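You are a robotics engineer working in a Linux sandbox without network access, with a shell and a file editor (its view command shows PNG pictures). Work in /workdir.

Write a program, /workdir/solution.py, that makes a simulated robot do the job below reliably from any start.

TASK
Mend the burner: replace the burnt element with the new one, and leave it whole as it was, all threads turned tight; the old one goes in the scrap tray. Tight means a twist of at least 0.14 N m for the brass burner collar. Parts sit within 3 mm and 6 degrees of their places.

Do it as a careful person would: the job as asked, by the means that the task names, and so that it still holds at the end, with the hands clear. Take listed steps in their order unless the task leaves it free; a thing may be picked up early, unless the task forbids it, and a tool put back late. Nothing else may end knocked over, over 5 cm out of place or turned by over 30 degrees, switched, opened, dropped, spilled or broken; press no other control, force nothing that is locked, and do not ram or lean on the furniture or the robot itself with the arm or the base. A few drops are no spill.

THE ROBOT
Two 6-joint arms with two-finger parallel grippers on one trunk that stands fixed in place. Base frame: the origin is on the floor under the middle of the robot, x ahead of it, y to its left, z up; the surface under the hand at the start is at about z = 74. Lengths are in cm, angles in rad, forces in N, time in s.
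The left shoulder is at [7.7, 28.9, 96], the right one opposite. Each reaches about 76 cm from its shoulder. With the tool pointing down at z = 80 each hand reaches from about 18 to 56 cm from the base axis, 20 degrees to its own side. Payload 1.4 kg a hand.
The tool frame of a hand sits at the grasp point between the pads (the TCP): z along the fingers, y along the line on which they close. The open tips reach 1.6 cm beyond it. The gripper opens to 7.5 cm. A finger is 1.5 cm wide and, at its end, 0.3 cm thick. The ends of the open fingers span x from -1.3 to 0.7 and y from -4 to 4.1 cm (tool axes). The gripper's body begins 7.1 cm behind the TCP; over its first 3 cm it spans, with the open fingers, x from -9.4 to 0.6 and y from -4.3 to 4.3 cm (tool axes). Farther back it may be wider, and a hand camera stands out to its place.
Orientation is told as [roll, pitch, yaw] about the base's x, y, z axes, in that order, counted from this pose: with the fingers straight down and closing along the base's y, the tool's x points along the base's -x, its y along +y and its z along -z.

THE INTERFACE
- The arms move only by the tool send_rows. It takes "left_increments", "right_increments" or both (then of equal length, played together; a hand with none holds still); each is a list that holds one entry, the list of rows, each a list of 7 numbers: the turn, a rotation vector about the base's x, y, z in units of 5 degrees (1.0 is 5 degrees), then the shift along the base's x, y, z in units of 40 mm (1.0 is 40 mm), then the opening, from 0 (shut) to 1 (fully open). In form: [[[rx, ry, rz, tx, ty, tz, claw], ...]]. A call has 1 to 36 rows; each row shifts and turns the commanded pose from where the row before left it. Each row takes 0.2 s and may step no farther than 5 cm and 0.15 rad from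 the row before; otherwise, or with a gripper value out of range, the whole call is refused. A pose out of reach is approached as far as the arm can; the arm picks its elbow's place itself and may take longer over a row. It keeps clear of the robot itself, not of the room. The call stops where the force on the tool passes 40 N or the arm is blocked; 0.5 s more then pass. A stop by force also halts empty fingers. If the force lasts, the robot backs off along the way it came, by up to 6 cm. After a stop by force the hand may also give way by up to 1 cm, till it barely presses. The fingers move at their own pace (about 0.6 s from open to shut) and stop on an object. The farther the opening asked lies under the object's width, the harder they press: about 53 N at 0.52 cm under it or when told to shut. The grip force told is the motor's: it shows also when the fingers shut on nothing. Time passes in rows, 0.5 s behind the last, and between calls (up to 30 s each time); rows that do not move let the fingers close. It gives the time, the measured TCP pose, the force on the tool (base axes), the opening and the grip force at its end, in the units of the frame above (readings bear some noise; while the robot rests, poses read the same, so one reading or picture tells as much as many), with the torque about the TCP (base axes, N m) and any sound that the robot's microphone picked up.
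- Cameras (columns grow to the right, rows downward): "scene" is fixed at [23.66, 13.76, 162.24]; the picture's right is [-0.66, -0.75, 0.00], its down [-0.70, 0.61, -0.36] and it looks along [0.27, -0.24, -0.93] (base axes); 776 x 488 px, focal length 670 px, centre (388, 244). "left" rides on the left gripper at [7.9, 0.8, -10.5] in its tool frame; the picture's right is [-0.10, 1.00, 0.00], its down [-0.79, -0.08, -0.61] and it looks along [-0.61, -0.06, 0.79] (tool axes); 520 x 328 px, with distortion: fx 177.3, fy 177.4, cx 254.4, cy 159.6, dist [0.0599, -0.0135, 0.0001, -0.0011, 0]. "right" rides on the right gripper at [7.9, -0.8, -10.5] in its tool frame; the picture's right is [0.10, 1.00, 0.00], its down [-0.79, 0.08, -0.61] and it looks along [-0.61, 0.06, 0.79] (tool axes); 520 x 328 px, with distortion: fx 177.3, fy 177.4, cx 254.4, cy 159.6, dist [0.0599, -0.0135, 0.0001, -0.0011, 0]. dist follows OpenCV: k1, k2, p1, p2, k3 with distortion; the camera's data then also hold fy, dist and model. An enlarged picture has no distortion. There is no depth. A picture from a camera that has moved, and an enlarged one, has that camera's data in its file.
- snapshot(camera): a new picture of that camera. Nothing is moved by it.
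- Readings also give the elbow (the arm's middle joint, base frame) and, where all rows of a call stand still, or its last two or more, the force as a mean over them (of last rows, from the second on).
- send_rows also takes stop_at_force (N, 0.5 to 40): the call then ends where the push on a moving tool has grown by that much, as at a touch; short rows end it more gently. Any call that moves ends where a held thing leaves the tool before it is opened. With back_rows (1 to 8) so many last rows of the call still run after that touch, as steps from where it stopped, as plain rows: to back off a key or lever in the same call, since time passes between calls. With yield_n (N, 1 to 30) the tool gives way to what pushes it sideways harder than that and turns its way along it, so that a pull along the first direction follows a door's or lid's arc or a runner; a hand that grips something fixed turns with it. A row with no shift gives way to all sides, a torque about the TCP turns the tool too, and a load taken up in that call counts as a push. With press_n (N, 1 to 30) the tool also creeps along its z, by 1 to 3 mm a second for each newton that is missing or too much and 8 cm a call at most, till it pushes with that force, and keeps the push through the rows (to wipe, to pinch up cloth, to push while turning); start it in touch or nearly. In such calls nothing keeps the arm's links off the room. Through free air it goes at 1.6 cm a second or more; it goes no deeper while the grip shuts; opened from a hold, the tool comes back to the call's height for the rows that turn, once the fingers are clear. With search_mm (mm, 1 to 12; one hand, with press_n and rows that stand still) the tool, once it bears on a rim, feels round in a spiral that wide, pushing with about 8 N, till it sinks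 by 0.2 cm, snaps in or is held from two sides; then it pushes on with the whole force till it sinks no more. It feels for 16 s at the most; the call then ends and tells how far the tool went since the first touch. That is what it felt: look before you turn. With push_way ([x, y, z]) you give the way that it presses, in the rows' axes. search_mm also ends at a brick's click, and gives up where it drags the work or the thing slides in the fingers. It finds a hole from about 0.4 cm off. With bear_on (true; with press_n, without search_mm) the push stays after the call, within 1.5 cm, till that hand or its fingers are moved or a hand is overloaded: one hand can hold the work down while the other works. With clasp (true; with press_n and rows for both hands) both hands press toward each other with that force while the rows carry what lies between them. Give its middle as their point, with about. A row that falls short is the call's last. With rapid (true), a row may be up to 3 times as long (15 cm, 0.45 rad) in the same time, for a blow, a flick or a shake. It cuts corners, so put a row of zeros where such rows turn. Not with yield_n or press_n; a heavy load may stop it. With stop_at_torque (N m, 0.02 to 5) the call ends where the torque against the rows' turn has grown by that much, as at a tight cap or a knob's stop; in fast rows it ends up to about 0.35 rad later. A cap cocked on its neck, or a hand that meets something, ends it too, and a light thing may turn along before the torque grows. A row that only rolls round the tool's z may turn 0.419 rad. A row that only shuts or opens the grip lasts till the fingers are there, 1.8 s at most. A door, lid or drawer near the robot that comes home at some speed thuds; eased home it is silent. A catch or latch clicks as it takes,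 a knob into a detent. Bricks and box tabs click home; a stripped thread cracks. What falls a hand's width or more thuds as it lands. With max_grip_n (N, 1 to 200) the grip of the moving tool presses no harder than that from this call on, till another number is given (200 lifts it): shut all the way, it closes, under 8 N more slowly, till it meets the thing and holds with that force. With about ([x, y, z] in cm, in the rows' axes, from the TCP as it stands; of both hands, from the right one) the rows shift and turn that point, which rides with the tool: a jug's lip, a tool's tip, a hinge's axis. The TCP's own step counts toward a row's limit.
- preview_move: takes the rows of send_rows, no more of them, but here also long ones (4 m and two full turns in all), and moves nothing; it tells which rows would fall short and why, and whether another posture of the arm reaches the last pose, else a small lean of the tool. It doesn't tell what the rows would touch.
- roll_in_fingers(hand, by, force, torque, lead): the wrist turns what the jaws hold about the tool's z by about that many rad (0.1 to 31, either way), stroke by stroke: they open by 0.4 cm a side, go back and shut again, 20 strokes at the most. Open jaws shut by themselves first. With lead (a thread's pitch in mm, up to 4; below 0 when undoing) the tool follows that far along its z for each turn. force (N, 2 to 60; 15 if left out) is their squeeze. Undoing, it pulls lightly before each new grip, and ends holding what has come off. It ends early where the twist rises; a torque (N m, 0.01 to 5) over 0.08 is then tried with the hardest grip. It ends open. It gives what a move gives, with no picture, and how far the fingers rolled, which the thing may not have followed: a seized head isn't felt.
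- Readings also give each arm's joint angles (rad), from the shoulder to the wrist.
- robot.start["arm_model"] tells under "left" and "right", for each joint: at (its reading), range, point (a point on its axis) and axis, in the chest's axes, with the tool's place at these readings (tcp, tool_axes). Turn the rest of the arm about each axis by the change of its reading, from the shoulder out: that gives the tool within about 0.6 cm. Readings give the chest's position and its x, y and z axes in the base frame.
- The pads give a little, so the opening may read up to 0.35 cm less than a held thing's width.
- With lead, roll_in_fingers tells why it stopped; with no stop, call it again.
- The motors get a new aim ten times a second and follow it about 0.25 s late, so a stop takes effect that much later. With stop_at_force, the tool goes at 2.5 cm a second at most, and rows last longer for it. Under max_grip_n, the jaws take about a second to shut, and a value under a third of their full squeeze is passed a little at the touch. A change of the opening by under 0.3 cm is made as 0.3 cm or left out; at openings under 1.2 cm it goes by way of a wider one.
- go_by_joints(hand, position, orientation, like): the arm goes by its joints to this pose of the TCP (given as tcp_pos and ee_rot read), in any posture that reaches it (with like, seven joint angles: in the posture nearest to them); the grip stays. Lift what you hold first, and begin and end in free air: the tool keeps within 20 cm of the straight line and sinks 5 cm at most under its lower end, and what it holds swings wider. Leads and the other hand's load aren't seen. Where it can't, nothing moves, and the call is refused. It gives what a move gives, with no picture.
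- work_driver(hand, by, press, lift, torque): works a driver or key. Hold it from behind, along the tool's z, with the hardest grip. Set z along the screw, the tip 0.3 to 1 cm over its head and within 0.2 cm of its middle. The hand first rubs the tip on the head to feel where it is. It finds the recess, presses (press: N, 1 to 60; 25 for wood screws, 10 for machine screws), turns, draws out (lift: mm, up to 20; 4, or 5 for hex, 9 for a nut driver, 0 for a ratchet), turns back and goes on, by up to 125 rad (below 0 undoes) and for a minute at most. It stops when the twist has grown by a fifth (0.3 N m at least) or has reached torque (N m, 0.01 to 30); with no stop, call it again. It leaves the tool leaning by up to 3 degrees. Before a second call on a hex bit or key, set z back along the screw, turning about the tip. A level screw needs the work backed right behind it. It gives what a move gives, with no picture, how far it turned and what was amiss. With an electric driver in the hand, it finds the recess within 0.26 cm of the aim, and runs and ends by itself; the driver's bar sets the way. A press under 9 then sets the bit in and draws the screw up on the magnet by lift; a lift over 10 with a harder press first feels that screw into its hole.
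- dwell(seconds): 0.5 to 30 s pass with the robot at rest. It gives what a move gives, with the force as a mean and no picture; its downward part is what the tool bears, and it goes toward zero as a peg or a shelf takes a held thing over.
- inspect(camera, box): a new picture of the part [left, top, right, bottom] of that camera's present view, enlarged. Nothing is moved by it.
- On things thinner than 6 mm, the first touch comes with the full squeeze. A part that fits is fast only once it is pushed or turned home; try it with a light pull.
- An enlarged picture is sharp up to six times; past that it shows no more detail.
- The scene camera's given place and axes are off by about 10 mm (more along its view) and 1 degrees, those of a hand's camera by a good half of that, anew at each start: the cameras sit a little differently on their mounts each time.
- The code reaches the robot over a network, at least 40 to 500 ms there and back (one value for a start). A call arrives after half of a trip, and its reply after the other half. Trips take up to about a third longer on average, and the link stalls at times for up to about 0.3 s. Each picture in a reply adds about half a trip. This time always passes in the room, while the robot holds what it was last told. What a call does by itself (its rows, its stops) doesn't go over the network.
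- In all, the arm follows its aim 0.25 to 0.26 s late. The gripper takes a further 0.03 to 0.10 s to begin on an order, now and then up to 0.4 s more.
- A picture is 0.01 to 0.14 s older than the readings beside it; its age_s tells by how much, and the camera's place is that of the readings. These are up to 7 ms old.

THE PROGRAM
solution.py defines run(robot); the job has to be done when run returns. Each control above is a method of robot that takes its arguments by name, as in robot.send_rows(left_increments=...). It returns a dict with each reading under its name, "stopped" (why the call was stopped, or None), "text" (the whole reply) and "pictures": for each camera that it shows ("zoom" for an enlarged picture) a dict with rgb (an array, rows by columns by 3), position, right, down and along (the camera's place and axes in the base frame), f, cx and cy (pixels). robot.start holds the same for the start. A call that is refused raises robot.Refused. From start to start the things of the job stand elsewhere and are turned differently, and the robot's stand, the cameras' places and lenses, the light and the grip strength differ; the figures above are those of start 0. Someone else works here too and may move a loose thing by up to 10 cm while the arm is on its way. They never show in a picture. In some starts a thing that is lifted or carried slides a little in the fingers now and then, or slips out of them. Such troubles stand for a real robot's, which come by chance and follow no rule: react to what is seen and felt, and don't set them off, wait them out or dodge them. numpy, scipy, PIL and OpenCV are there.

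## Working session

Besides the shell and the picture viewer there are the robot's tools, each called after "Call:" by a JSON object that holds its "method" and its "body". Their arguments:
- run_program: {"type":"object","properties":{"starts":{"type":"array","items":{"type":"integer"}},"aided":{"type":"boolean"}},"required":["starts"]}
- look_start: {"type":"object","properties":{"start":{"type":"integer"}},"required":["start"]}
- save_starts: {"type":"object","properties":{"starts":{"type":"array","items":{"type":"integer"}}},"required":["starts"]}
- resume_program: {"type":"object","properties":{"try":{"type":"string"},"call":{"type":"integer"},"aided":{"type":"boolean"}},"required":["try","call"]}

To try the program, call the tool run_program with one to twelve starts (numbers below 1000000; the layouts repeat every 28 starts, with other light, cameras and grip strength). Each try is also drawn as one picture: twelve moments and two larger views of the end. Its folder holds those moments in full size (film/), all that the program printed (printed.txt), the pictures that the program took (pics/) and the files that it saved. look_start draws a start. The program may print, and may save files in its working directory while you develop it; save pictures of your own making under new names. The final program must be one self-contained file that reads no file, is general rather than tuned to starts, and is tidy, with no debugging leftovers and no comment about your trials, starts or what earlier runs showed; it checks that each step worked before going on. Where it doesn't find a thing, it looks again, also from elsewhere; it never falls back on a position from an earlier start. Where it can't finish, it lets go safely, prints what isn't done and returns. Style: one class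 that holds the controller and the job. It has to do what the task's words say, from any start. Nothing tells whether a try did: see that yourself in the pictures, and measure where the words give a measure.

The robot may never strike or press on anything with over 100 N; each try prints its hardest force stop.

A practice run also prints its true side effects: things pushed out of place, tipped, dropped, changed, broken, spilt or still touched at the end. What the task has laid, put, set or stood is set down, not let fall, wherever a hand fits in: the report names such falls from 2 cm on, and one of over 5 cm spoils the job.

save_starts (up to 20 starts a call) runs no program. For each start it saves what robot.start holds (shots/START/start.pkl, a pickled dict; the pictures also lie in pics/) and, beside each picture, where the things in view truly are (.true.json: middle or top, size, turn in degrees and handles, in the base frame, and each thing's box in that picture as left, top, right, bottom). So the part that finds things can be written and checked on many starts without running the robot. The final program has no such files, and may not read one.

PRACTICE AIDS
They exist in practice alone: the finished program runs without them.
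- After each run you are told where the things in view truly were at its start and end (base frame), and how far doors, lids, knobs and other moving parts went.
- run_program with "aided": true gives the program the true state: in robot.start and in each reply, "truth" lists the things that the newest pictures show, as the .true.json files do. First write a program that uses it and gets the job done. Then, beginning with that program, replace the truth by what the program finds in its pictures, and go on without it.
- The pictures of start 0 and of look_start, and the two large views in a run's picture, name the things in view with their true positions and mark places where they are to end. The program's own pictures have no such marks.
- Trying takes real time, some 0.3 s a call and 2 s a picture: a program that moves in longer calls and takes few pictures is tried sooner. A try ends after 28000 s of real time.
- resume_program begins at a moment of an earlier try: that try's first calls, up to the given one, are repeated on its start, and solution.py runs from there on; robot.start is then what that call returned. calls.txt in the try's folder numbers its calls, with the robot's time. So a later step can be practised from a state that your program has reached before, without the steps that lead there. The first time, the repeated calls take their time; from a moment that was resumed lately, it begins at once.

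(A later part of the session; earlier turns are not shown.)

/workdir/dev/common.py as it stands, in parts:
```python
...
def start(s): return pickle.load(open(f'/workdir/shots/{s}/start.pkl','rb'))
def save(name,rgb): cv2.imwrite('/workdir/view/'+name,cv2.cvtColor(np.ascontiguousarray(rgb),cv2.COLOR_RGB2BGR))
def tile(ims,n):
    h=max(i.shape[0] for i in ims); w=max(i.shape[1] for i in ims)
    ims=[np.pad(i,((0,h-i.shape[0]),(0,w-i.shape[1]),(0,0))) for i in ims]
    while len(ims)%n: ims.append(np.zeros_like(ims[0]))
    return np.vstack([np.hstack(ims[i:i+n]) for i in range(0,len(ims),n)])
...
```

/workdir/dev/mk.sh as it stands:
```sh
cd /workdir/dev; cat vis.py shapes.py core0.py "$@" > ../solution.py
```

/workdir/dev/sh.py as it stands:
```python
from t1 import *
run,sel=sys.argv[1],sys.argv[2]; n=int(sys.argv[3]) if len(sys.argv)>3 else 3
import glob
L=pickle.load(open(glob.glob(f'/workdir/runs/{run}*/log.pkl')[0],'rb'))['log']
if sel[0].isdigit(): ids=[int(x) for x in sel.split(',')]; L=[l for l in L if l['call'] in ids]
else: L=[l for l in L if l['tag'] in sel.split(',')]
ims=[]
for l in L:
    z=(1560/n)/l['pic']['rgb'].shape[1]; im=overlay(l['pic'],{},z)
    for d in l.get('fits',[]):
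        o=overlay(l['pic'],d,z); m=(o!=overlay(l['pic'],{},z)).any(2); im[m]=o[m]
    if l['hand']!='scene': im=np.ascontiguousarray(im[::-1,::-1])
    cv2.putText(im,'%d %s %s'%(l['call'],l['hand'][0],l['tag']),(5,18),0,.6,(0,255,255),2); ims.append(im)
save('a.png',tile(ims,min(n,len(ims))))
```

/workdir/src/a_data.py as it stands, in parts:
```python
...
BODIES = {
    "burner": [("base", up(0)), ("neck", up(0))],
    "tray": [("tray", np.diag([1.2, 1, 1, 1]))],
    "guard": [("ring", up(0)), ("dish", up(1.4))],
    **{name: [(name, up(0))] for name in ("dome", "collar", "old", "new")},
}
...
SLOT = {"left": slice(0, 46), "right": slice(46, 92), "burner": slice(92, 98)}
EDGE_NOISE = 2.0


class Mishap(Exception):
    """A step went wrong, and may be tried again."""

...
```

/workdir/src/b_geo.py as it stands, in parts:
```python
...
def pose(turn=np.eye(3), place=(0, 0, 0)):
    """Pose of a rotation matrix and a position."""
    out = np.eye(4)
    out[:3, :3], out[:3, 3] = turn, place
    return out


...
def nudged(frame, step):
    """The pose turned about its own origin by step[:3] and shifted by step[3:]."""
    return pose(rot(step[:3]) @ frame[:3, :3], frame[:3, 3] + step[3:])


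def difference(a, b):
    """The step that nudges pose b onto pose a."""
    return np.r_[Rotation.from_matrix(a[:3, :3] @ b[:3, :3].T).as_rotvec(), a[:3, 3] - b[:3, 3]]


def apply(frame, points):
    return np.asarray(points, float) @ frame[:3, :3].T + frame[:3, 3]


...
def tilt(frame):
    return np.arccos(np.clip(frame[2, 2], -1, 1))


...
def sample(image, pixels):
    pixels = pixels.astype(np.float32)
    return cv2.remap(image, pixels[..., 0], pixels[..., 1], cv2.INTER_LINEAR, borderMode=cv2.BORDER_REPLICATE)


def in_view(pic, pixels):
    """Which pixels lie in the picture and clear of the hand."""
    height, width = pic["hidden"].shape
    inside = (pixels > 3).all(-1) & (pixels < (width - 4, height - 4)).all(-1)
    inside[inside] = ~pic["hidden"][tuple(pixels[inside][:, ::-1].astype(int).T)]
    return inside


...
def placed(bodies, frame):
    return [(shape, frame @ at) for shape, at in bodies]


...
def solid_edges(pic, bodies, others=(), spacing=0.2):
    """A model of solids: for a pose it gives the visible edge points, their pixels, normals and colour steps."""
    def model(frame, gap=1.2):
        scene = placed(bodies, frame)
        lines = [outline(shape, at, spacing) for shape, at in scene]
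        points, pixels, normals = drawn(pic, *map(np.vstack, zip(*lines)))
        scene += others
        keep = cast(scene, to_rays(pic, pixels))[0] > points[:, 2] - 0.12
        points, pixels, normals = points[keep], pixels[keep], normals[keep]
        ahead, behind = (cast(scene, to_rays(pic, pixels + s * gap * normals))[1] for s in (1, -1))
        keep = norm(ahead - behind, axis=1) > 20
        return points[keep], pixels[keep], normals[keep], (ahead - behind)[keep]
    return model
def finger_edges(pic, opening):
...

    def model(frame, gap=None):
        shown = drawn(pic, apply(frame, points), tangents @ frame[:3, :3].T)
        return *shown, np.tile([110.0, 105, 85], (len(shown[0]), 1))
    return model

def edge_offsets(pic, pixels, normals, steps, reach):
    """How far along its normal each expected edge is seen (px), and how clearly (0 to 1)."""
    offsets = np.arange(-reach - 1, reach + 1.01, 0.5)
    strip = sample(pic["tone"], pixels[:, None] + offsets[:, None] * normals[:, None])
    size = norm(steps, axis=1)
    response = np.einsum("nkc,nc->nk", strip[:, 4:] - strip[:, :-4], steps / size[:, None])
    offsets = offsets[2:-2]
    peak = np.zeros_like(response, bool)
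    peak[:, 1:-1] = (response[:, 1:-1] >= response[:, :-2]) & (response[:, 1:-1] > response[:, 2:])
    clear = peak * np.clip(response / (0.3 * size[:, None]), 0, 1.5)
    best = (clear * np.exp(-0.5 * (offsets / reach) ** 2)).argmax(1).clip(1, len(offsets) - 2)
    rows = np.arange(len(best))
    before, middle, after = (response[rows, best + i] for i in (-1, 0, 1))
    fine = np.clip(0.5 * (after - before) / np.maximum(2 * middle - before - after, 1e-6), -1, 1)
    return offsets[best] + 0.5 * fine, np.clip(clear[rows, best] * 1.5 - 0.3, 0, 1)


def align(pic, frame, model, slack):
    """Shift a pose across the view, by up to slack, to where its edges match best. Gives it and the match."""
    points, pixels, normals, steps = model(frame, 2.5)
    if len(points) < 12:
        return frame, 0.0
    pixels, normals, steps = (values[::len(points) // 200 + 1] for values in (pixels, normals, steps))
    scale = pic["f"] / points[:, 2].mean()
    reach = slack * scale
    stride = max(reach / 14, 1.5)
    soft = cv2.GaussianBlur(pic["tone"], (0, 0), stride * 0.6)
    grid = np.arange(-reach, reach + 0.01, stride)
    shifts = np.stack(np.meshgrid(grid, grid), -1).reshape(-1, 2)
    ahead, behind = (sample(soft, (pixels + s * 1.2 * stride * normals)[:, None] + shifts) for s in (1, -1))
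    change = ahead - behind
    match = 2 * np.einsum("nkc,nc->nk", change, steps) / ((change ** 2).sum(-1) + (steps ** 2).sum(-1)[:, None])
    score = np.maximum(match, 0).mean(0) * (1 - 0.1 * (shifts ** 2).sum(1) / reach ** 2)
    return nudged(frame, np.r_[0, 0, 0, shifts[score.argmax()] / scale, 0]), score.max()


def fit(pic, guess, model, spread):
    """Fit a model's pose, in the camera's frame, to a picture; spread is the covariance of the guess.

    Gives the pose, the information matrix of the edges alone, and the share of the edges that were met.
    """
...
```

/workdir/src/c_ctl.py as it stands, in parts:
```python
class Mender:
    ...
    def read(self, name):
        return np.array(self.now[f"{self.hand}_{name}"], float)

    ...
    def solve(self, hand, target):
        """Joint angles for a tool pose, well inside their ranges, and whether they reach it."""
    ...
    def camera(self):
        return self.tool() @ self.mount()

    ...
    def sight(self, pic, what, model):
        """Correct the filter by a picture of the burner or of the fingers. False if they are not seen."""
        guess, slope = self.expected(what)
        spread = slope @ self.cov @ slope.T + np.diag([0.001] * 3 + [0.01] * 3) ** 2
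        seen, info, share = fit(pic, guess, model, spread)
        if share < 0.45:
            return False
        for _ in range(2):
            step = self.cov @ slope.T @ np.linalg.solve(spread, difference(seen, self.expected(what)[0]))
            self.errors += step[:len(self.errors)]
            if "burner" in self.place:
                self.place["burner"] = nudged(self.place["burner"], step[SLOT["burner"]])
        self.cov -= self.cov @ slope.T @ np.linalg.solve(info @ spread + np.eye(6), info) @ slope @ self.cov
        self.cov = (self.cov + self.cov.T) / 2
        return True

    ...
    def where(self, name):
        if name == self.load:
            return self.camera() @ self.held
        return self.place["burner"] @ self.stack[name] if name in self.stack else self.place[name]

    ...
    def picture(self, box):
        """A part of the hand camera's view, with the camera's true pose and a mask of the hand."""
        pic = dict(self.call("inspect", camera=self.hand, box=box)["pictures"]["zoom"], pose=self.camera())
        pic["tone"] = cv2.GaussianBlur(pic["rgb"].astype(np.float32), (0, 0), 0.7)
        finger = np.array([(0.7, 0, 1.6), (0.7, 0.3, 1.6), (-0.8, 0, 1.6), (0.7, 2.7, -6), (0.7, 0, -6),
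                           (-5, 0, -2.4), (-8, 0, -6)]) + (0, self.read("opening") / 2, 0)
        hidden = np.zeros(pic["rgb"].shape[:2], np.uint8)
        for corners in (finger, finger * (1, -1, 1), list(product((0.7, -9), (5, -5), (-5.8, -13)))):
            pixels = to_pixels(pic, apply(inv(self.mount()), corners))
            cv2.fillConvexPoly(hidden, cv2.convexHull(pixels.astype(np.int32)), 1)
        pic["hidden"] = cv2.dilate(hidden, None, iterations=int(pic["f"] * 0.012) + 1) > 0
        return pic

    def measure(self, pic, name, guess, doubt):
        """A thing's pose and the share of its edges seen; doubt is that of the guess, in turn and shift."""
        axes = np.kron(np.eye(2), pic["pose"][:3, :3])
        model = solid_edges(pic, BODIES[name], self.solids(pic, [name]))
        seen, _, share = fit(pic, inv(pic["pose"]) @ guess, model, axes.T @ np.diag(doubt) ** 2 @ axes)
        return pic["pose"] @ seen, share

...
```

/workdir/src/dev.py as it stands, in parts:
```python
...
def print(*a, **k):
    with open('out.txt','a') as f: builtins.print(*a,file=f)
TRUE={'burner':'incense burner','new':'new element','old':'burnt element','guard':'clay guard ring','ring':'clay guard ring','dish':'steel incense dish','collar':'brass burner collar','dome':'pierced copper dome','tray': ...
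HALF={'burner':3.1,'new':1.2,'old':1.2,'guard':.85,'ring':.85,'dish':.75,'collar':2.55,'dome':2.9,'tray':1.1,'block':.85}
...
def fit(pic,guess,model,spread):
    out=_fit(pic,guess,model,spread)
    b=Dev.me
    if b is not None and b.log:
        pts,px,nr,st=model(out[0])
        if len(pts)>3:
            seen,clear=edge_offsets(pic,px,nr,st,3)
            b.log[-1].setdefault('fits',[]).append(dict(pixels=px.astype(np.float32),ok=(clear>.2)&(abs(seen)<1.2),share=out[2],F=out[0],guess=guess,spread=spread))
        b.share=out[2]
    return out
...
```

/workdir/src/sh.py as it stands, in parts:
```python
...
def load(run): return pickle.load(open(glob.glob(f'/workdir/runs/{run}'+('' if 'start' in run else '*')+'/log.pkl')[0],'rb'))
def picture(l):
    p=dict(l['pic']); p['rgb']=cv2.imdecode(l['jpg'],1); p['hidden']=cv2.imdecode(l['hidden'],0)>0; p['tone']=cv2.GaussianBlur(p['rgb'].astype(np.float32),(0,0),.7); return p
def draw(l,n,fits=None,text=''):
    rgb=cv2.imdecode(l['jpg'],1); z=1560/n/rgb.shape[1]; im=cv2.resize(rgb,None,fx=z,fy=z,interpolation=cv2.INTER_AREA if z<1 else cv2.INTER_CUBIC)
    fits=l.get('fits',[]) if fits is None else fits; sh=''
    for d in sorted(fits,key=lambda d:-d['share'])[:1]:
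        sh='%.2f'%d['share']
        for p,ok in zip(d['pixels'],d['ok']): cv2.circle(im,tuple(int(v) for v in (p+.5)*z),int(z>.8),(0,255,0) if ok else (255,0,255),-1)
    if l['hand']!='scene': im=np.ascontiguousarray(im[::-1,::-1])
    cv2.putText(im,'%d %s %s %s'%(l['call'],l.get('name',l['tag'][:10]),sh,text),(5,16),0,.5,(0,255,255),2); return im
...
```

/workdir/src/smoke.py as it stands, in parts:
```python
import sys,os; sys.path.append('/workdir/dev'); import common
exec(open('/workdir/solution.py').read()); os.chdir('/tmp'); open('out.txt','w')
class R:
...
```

View /workdir/view/a.png

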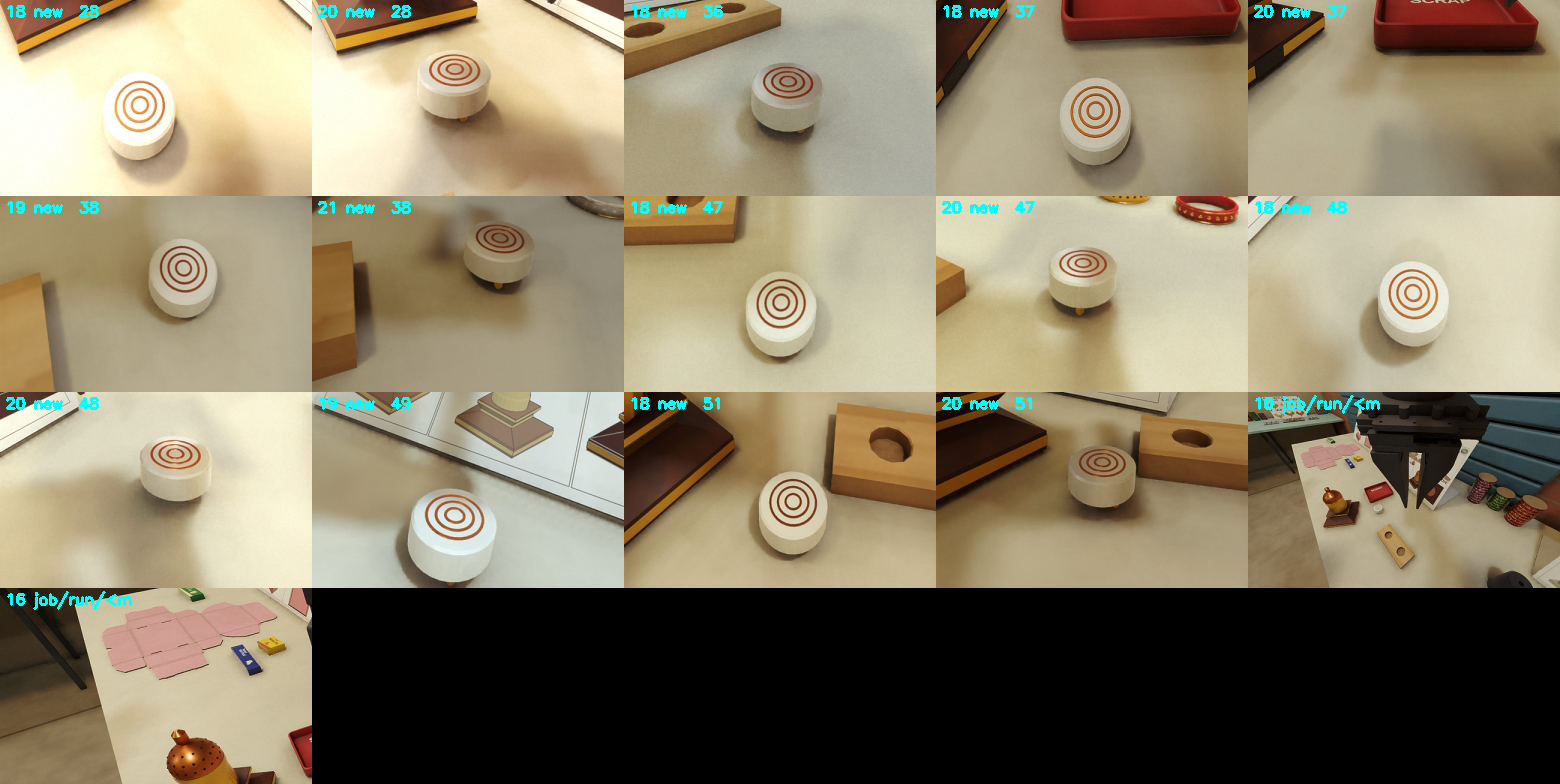

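View /workdir/runs/017_start37/film.png

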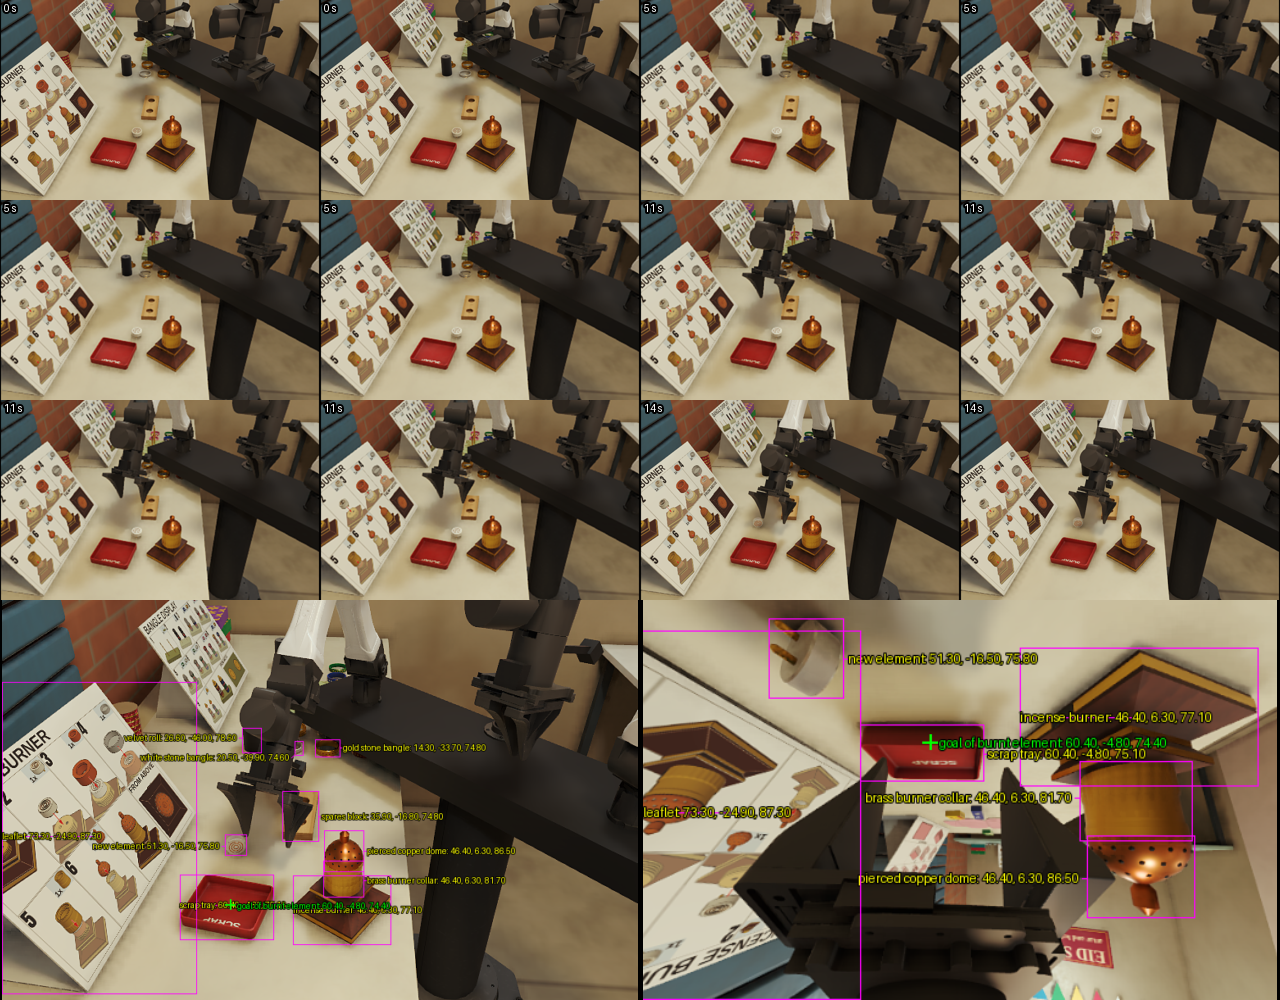

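```bash
cd /workdir/src; python - <<'EOF'
s=open('b_geo.py').read()
i=s.index('def edge_offsets')
s=s[:i]+'''def edge_offsets(pic, pixels, normals, steps, reach):
    """How far along its normal each expected edge is seen (px), and how well it answers to its step (0 to 1)."""
    offsets = np.arange(-reach - 1.5, reach + 1.51, 0.5)
    line, along = pixels[:, None] + offsets[:, None] * normals[:, None], normals[:, None, ::-1] * (1.5, -1.5)
    strip = sum(sample(pic["soft"], line + s * along) for s in (-1, 0, 1)) / 3
    size = norm(strip[:, 5:-1] - strip[:, 1:-5], axis=2)
    change, offsets = tone(strip[:, 6:]) - tone(strip[:, :-6]), offsets[3:-3]
    hue = norm(steps[:, 1:], axis=1, keepdims=True) + 1e-6
    by_hue = np.maximum(np.einsum("nkc,nc->nk", change[..., 1:], steps[:, 1:]), 0) / hue ** 2
    by_light = np.tanh(abs(change[..., 0]) / 0.08) * np.where(change[..., 0] * steps[:, :1] > 0, 1, 0.75)
    blend = 0.7 * np.minimum(hue / 0.5, 1)
    quality = (blend * np.tanh(by_hue / 0.3) + (1 - blend) * by_light) * np.tanh(size / 8)
    quality[:, 1:-1] *= (size[:, 1:-1] >= size[:, :-2]) & (size[:, 1:-1] > size[:, 2:])
    best = 1 + (quality * size ** 0.1 * np.exp(-0.5 * (offsets / reach) ** 2))[:, 1:-1].argmax(1)
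    rows = np.arange(len(best))
    before, middle, after = (size[rows, best + i] for i in (-1, 0, 1))
    fine = np.clip(0.5 * (after - before) / np.maximum(2 * middle - before - after, 1e-6), -1, 1)
    return offsets[best] + 0.5 * fine, np.clip(quality[rows, best] * 1.6 - 0.3, 0, 1)


def edge_maps(pic, shrink):
    """How clearly warmth and light rise in each of 16 directions, near each pixel of the shrunk picture."""
    if shrink not in pic["maps"]:
        small, hidden = (cv2.resize(pic[key].astype(np.float32), None, fx=shrink, fy=shrink,
                                    interpolation=cv2.INTER_AREA) for key in ("soft", "hidden"))
        tones, maps = tone(small), []
        for channel, faint in ((tones[..., 1] + tones[..., 2], 0.08), (tones[..., 0], 0.04)):
            dy, dx = np.gradient(channel)
            size = np.hypot(dx, dy) + 1e-6
            for angle in np.arange(16) * np.pi / 8:
                cosine = np.maximum(dx * float(np.cos(angle)) + dy * float(np.sin(angle)), 0) / size
                rise = size * size / (size * size + faint ** 2) * np.square(cosine * cosine * cosine)
                maps.append(np.where(hidden > 0, 0.3, 0.3 * rise + 0.7 * cv2.dilate(rise, None)))
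        pic["maps"][shrink] = maps[:16], [np.maximum(maps[16 + i], 0.75 * maps[16 + (i + 8) % 16]) for i in range(16)]
    return pic["maps"][shrink]


def matches(pic, guess, model, spread):
    """The best few shifts of a guessed pose for laying its edges on the picture's: (score, pose) of each."""
    points, pixels, normals, steps = model(guess)
    if len(points) < 12:
        return []
    shrink = 0.5 ** (max(round(2 * np.log2(np.ptp(pixels, axis=0).max() / 70)), 0) / 2)
    warm, light = edge_maps(pic, shrink)
    middle = points.mean(0)
    slope = np.c_[np.eye(2), -middle[:2] / middle[2]] * pic["f"] * shrink / middle[2]
    doubt = slope @ spread[3:, 3:] @ slope.T + np.eye(2)
    reach = np.minimum(2.5 * np.sqrt(np.diag(doubt)), 100).astype(int)
    shifts = np.stack(np.meshgrid(*(np.arange(-r, r + 1) for r in reach)), -1)
    score, every = 0, slice(None, None, len(points) // 200 + 1)
    for pixel, normal, step in zip(pixels[every], normals[every], steps[every]):
        way = round(np.arctan2(normal[1], normal[0]) * 8 / np.pi)
        blend = 0.7 * min(abs(step[1] + step[2]) / 0.5, 1)
        for maps, rise, weight in ((warm, step[1] + step[2], blend), (light, step[0], 1 - blend)):
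            score += weight * cv2.getRectSubPix(maps[(way + 8 * (rise < 0)) % 16], tuple(2 * reach + 1),
                                                tuple((pixel + 0.5) * shrink - 0.5))
    score *= (1 - 0.02 * (shifts @ inv(doubt) * shifts).sum(-1)) / len(pixels[every])
    peaks = (score >= cv2.dilate(score, np.ones((5, 5)))) & (score > 0.8 * score.max())
    gain = spread[3:, 3:] @ slope.T @ inv(doubt)
    return [(score[peaks][i], pose(place=gain @ shifts[peaks][i]) @ guess) for i in np.argsort(-score[peaks])[:3]]


def refine(pic, frame, guess, model, spread):
    """Pull a model's edges onto the nearest like edges of the picture."""
    firm = inv(spread)
    for wide in (0.05, 0.035, 0.02, 0.01, 0):
        points, pixels, normals, steps = model(frame)
        if len(points) < 12:
            return Fit(0.0, guess, None)
        span = np.ptp(pixels, axis=0).max()
        reach = np.clip(round(wide * span), 3, 12)
        seen, clear = edge_offsets(pic, pixels, normals, steps, reach)
        pull = np.c_[normals, -(normals * points[:, :2]).sum(1) / points[:, 2]] * pic["f"] / points[:, 2:]
        slope = np.c_[np.cross(points - frame[:3, 3], pull), pull]
        step, back = np.zeros(6), difference(guess, frame)
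        for width in reach * np.array([1.0, 0.7, 0.5, 0.4, 0.3]):
            weight = clear / (1 + ((seen - slope @ step) / width) ** 2) ** 2 / EDGE_NOISE ** 2
            info = slope.T @ (slope * weight[:, None])
            step = np.linalg.solve(info + firm, slope.T @ (weight * seen) + firm @ back)
        frame = nudged(frame, step)
    return Fit(float(np.mean(clear * (abs(seen - slope @ step) < min(0.6 + 0.005 * span, 1.8)))), frame, info)


def fit(pic, guesses, model, spread):
    """The best fit of a model to a picture, from guessed poses (camera's frame) with the covariance spread."""
    starts = [(score, frame, guess) for guess in guesses for score, frame in matches(pic, guess, model, spread)]
    starts.sort(key=lambda start: -start[0])
    fits = [refine(pic, frame, guess, model, spread) for _, frame, guess in starts[:3 + len(guesses) // 8]]
    return max(fits, key=lambda found: found.share, default=Fit(0.0, guesses[0], None))


'''
s=s.replace('''def in_view(''','''def tone(colours):
    """Light, redness and yellowness of colours, on a scale whose steps do not change with the lighting."""
    return np.log(np.asarray(colours, np.float32) + 12) @ np.float32([[0.3, 1, 0], [0.5, -1, 1], [0.2, 0, -1]])


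def in_view(''')
s=s.replace("def model(frame, gap=1.2):","def model(frame):").replace("pixels + s * gap * normals","pixels + s * normals").replace("def model(frame, gap=None):","def model(frame):")
s=s.replace("(ahead - behind)[keep]","(tone(ahead) - tone(behind))[keep]").replace("[110.0, 105, 85]","[1.0, 0, 0]")
open('b_geo.py','w').write(s)
s=open('a_data.py').read()
s=s.replace("EDGE_NOISE = 2.0\n",'''EDGE_NOISE = 2.0

# A fitted pose, with the share of its edges that were met and the information matrix that they give.
Fit = namedtuple("Fit", "share frame info")
''')
open('a_data.py','w').write(s)
s=open('c_ctl.py').read()
s=s.replace("seen, info, share = fit(pic, guess, model, spread)","share, seen, info = fit(pic, [guess], model, spread)")
s=s.replace('''seen, _, share = fit(pic, inv(pic["pose"]) @ guess, model''','''share, seen, _ = fit(pic, [inv(pic["pose"]) @ guess], model''')
s=s.replace('pic["tone"] =','pic["soft"] =').replace("pose=self.camera())","pose=self.camera(), maps={})")
open('c_ctl.py','w').write(s)
s=open('dev.py').read()
s=s.replace("model(out[0])","model(out.frame)").replace("share=out[2],F=out[0]","share=out.share,F=out.frame").replace("b.share=out[2]","b.share=out.share")
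open('dev.py','w').write(s)
s=open('sh.py').read()
s=s.replace("p['tone']=","p['maps']={}; p['soft']=").replace("int(z>.8)","int(z>.55)")
open('sh.py','w').write(s)
EOF
cat > off.py <<'EOF'
from sh import *
import time
for f in sorted(glob.glob('/workdir/src/[a-k]_*.py'))[:0]: pass
exec(compile(''.join(open(f).read() for f in sorted(glob.glob('/workdir/src/[a-k]_*.py'))),'/workdir/solution.py','exec'))
np.set_printoptions(suppress=True,linewidth=200)
TRUE={'burner':'incense burner','new':'new element','old':'burnt element','guard':'clay guard ring','ring':'clay guard ring','dish':'steel incense dish','collar':'brass burner collar','dome':'pierced copper dome','tray':'scrap tray','block':'spares block'}
HALF={'burner':3.1,'new':1.2,'old':1.2,'guard':.85,'ring':.85,'dish':.75,'collar':2.55,'dome':2.9,'tray':1.1,'block':.85}
def marks(pic,model,out):
    pts,px,nr,st=model(out.frame)
    if len(px)<3: return []
    seen,clear=edge_offsets(pic,px,nr,st,3)
    return [dict(pixels=px,ok=(clear>.2)&(abs(seen)<1.2),share=out.share)]
def setup(l,name):
    pic=picture(l); C=pic['pose']; T=l['things']
    group=[name]+(list(l['stack']) if name=='burner' else [])
    bodies=BODIES[name]+[b for n in group[1:] for b in placed(BODIES[n],l['stack'][n])]
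    return pic,solid_edges(pic,bodies,[b for n in T if n not in group for b in placed(BODIES[n],inv(C)@T[n])],.25 if name=='burner' else .2)
def spread_of(pic,doubt):
    axes=np.kron(np.eye(2),pic['pose'][:3,:3]); return axes.T@np.diag(doubt)**2@axes
EOF
cat > o1.py <<'EOF'
from off import *
rng=np.random.default_rng(0)
L=[l for l in load('015')['log'] if l.get('name') and (l['name']!='burner' or l['call'] in(4,45,161,186,210))]+[l for s in(28,36,37,38,47,48,49,51) for l in load(f'017_start{s}')['log'] if l.get('name')]
ims=[];t=time.time();n=0
for l in L:
    name=l['name']; pic,model=setup(l,name); outs=[]
    doubt=np.array([.05,.05,.05,1,1,.6]) if name=='new' else np.array([.05,.05,.03,.5,.5,.3])
    for k in range(4):
        g=nudged(l['things'][name],rng.normal(size=6)*doubt*.5); outs.append(fit(pic,[inv(pic['pose'])@g],model,spread_of(pic,doubt))); n+=1
    best=max(outs,key=lambda o:o.share); worst=min(outs,key=lambda o:o.share); W=pic['pose']@best.frame; o=l['truth'].get(TRUE[name])
    sp=max(norm(o.frame[:3,3]-best.frame[:3,3]) for o in outs)
    if name=='new' or sp>.06 or worst.share<.55:
        print(l['call'],name,'%.2f %.2f spread %.2f tilt %.1f'%(best.share,worst.share,sp,np.degrees(tilt(W))),o and (o['tilt'],(apply(W,(0,0,HALF[name]))-o['centre']).round(2)))
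    if sp>.06 or worst.share<.55: ims.append(draw(l,4,marks(pic,model,worst)))
print((time.time()-t)/n,len(L)); save('a.png',tile(ims[:16],4))
EOF
python o1.py
```

```text
168 collar 0.89 0.77 spread 0.11 tilt 1.5 (2, array([0.36, 0.66, 0.02]))
179 collar 0.79 0.54 spread 0.12 tilt 0.5 (0, array([0.67, 0.37, 0.01]))
181 collar 0.71 0.69 spread 0.08 tilt 1.1 (0, array([ 0.71,  0.4 , -0.01]))
233 new 0.87 0.87 spread 0.02 tilt 0.9 (0, array([ 0.74, -0.06, -0.05]))
235 new 0.80 0.80 spread 0.01 tilt 0.8 (0, array([ 0.73, -0.1 ,  0.04]))
240 new 0.26 0.22 spread 0.89 tilt 4.7 (30, array([ 0.35, -0.13, -0.28]))
242 new 0.24 0.23 spread 1.08 tilt 2.4 (30, array([ 1.01, -0.92, -0.01]))
18 new 0.84 0.83 spread 0.06 tilt 2.6 (0, array([0.32, 1.07, 0.35]))
20 new 0.86 0.27 spread 0.41 tilt 3.2 (0, array([0.09, 0.82, 0.55]))
18 new 0.83 0.82 spread 0.02 tilt 1.4 (0, array([ 0.39, -0.4 , -0.09]))
18 new 0.93 0.92 spread 0.05 tilt 3.0 (0, array([0.82, 0.27, 0.09]))
20 new 0.08 0.05 spread 0.89 tilt 1.9 (90, array([-0.01,  9.91,  0.7 ]))
19 new 0.25 0.10 spread 1.59 tilt 1.8 (0, array([ 1.65, -2.14,  0.39]))
21 new 0.46 0.20 spread 0.46 tilt 1.9 (0, array([ 0.81, -2.04,  1.38]))
18 new 0.95 0.94 spread 0.03 tilt 1.3 (0, array([ 0.92, -0.09, -0.13]))
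20 new 0.86 0.85 spread 0.02 tilt 1.4 (0, array([ 1.09, -0.88,  0.05]))
18 new 0.94 0.34 spread 0.69 tilt 3.6 (0, array([ 0.89, -0.87,  0.48]))
20 new 0.85 0.23 spread 0.42 tilt 3.7 (0, array([ 0.4 , -1.25,  0.71]))
19 new 0.93 0.92 spread 0.01 tilt 6.3 (0, array([-1.64, -1.51, -0.38]))
18 new 0.96 0.96 spread 0.07 tilt 1.4 (0, array([ 1.34, -0.5 , -0.41]))
20 new 0.89 0.88 spread 0.04 tilt 1.4 (0, array([ 1.41, -0.33, -0.11]))
0.10023415875884722 53
```

View /workdir/view/a.png

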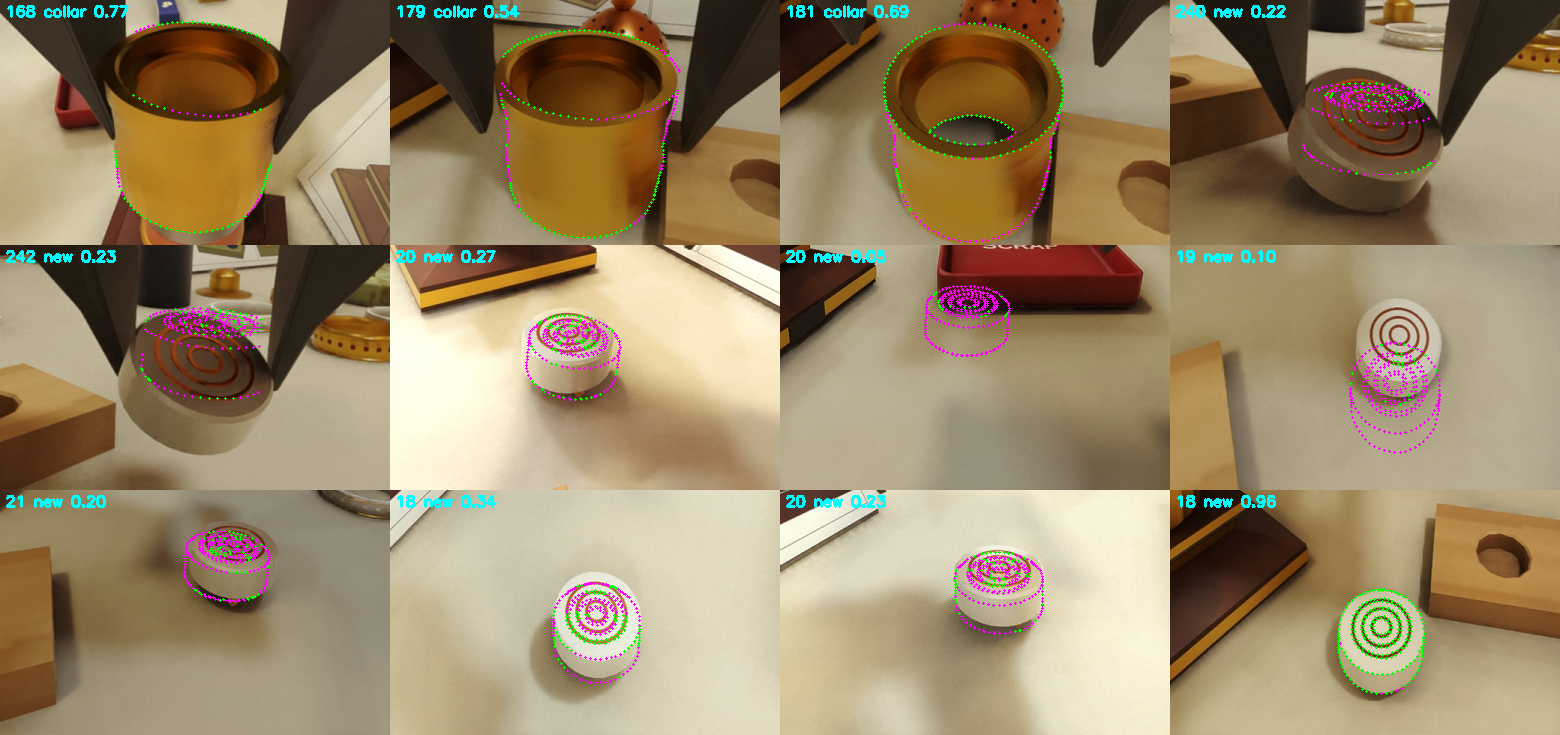

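```bash
cd /workdir/src && ls -la && cat a_data.py && cat mk.sh
```

```text
total 88
drwxr-xr-x  2 agent agent  4096 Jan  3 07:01 .
drwxr-xr-x 10 agent agent  4096 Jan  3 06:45 ..
-rw-r--r--  1 agent agent  5468 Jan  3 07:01 a_data.py
-rw-r--r--  1 agent agent 15070 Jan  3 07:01 b_geo.py
-rw-r--r--  1 agent agent 18747 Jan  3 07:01 c_ctl.py
-rw-r--r--  1 agent agent  4369 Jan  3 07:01 dev.py
-rw-r--r--  1 agent agent    98 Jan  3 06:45 mk.sh
-rw-r--r--  1 agent agent  1167 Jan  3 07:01 o1.py
-rw-r--r--  1 agent agent  1321 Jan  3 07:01 off.py
-rw-r--r--  1 agent agent  1552 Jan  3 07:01 sh.py
-rw-r--r--  1 agent agent   423 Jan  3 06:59 smoke.py
-rw-r--r--  1 agent agent  3506 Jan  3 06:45 x1.py
-rw-r--r--  1 agent agent  1032 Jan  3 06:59 x2.py
"""Mend the incense burner: take it apart, change the element and put it together again.

Every thing is a solid of known profile, and its pose is measured by fitting that solid's edges
to enlarged pictures of the hand cameras. Sightings of the burner and of the hand's own fingers
also feed a Kalman filter that learns how the arm and its camera differ from their readings.
Lengths are in cm, angles in rad, and poses are 4x4 matrices.
"""
from collections import namedtuple
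from itertools import product

import cv2
import numpy as np
from numpy.linalg import inv, norm
from scipy.spatial.transform import Rotation

TABLE_Z = 74.0
SIDE = {"left": 1, "right": -1}

TABLE, WOOD, GOLD, BRASS, RIM = (170, 165, 140), (58, 28, 22), (110, 70, 22), (140, 92, 20), (105, 70, 15)
COPPER, CLAY, STEEL, SHADE, HOLE = (135, 55, 18), (160, 70, 38), (140, 130, 105), (85, 75, 62), (30, 22, 15)
WHITE, GREY, COIL, SOOT, EMBER = (200, 195, 175), (145, 135, 105), (140, 70, 30), (62, 50, 40), (85, 42, 28)
RED, DARK_RED = (150, 35, 25), (105, 18, 14)


def element(top, side, coil):
    rings = [(r, 2.42, colour) for r, colour in zip((1.27, 1.14, 0.86, 0.74, 0.46, 0.34), (top, coil) * 3)]
    return [(0, 1, side), (1.7, 1, side), (1.8, 1.1, side), (1.8, 2.3, side), (1.7, 2.4, top), *rings, (0, 2.4, top)]


# Profiles: radius, height, and the colour of the face that ends there.
SHAPES = {
    "base": [(0, 0.2, WOOD), (5.51, 0.2, WOOD), (5.53, 0.49, WOOD), (5.54, 1.31, GOLD), (5.52, 1.6, WOOD),
             (3.04, 3, WOOD), (3.05, 3.51, GOLD), (3.65, 4.5, WOOD), (3.65, 5, GOLD), (0, 5, WOOD)],
    "neck": [(0, 5, BRASS), (2.42, 5, BRASS), (2.42, 6, BRASS), (2.25, 6.2, BRASS), (0, 6.2, BRASS)],
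    "collar": [(2.5, 0, BRASS), (2.95, 0.02, BRASS), (2.98, 1.7, BRASS), (2.85, 2.1, BRASS), (2.85, 3.8, BRASS),
               (2.95, 4.1, BRASS), (2.95, 5.1, BRASS), (2.5, 5.1, RIM), (2.4, 4.3, RIM), (2.05, 4.3, RIM),
               (2.05, 3.9, RIM), (2.45, 3.9, RIM), (2.5, 0, RIM)],
    "dome": [(0, 0, COPPER), (2.3, 0, COPPER), (2.4, 0.7, COPPER), (2.93, 0.7, COPPER), (2.78, 1.58, COPPER),
             (2.5, 2.17, COPPER), (1.83, 2.98, COPPER), (1.05, 3.5, COPPER), (0.39, 3.76, COPPER),
             (0.69, 4.17, COPPER), (0.69, 5.3, COPPER), (0.2, 5.8, COPPER), (0, 5.8, COPPER)],
    "ring": [(1.9, 0, CLAY), (2.33, 0, CLAY), (2.33, 1.7, CLAY), (1.9, 1.7, CLAY), (1.9, 0, CLAY)],
    "dish": [(0, 0, STEEL), (1.8, 0, STEEL), (1.8, 0.3, STEEL), (2.33, 0.3, STEEL), (2.33, 1.5, STEEL),
             (2.05, 1.5, SHADE), (2.05, 0.5, SHADE), (0, 0.5, SHADE)],
    "old": element(SOOT, SOOT, EMBER),
    "new": element(WHITE, GREY, COIL),
    "pin": [(0, 0, BRASS), (0.07, 0, BRASS), (0.17, 0.2, BRASS), (0.17, 1, BRASS)],
    "tray": [(0, 0, RED), (5, 0, RED), (5, 2.2, RED), (4.6, 2.2, RED), (4.6, 0.4, DARK_RED), (0, 0.4, DARK_RED)],
}
SQUARE = {"base", "tray"}


def up(z):
    """The pose, or the shift, z above the origin."""
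    out = np.eye(4)
    out[2, 3] = z
    return out


# The solids of each thing. The guard ring and the dish that sits in it are moved as one.
BODIES = {
    "burner": [("base", up(0)), ("neck", up(0))],
    "tray": [("tray", np.diag([1.2, 1, 1, 1]))],
    "guard": [("ring", up(0)), ("dish", up(1.4))],
    **{name: [(name, up(0))] for name in ("dome", "collar", "old", "new")},
}

# seat: height of the part's foot in the whole burner; width, hold: its width and height at the grip;
# sink: how far the finger tips reach below that; lean: the best lean of the hand; force: of the grip.
Part = namedtuple("Part", "title seat height width hold sink lean force")
PARTS = {
    "old": Part("burnt element", 5.2, 2.4, 3.6, 1.8, 0.55, 0.45, 35),
    "new": Part("new element", 5.2, 2.4, 3.6, 1.8, 0.6, 0.7, 35),
    "guard": Part("guard ring with the dish", 6.2, 2.9, 4.66, 1.7, 1.1, 0.4, 20),
    "collar": Part("collar", 5.2, 5.1, 5.9, 3.0, 1.8, 0.25, 35),
    "dome": Part("dome", 9.6, 5.8, 1.38, 4.75, 0.7, 0.35, 30),
}

# The outline of a finger as its camera sees it, from the middle of its pad.
FINGER = np.array([(0.7, 1.92, -4.5), (0.7, 1.3, -3), (0.7, 0.62, -1.3), (0.7, 0.2, 1.55), (0.55, 0, 1.6),
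                   (-0.8, 0, 1.6), (-2.09, 0, 0), (-4.62, 0.23, -2.4)])

# Points on the hand behind its finger tips (tool frame), each with the room that it needs.
HULL = np.array([(7.9, 0, -10.5, 3.5)] + [(x, y * s, z, 1) for s in (1, 0, -1) for x, y, z in (
    (0.7, 4.5, -4), (-5, 4.5, -3), (0.6, 5, -7.1), (-4.4, 5, -7.1), (-9.4, 5, -7.1), (0.6, 5, -14),
    (-9.4, 5, -14), (-12, 4, -18), (-12, 4, -26), (-4, 4, -26))])

# How far an arm may differ from its readings: for each joint its zero, its sag under load, its scale
# and its play; then turn and shift of the arm's stand, of the tool from place to place, and of the camera.
ARM_SD = np.r_[[0.035] * 7, 0.001, 0.002, 0.001, 0.003, 0.006, 0.01, 0.005, [0.008] * 5, 0.003, 0.003, [0.0008] * 7,
               [0.004] * 3, [0.1] * 3, [0.003] * 3, [0.05] * 3, [0.01] * 3, [0.45] * 3]
JOINTS, PLAY, STAND, DRIFT, MOUNT = slice(0, 28), slice(21, 28), slice(28, 34), slice(34, 40), slice(40, 46)
SLOT = {"left": slice(0, 46), "right": slice(46, 92), "burner": slice(92, 98)}
EDGE_NOISE = 2.0

# A fitted pose, with the share of its edges that were met and the information matrix that they give.
Fit = namedtuple("Fit", "share frame info")


class Mishap(Exception):
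    """A step went wrong, and may be tried again."""


class Stuck(Exception):
    """The job cannot go on."""


cd /workdir/src; cat [a-k]_*.py dev.py "$@" > ../solution.py; python -m py_compile ../solution.py
```

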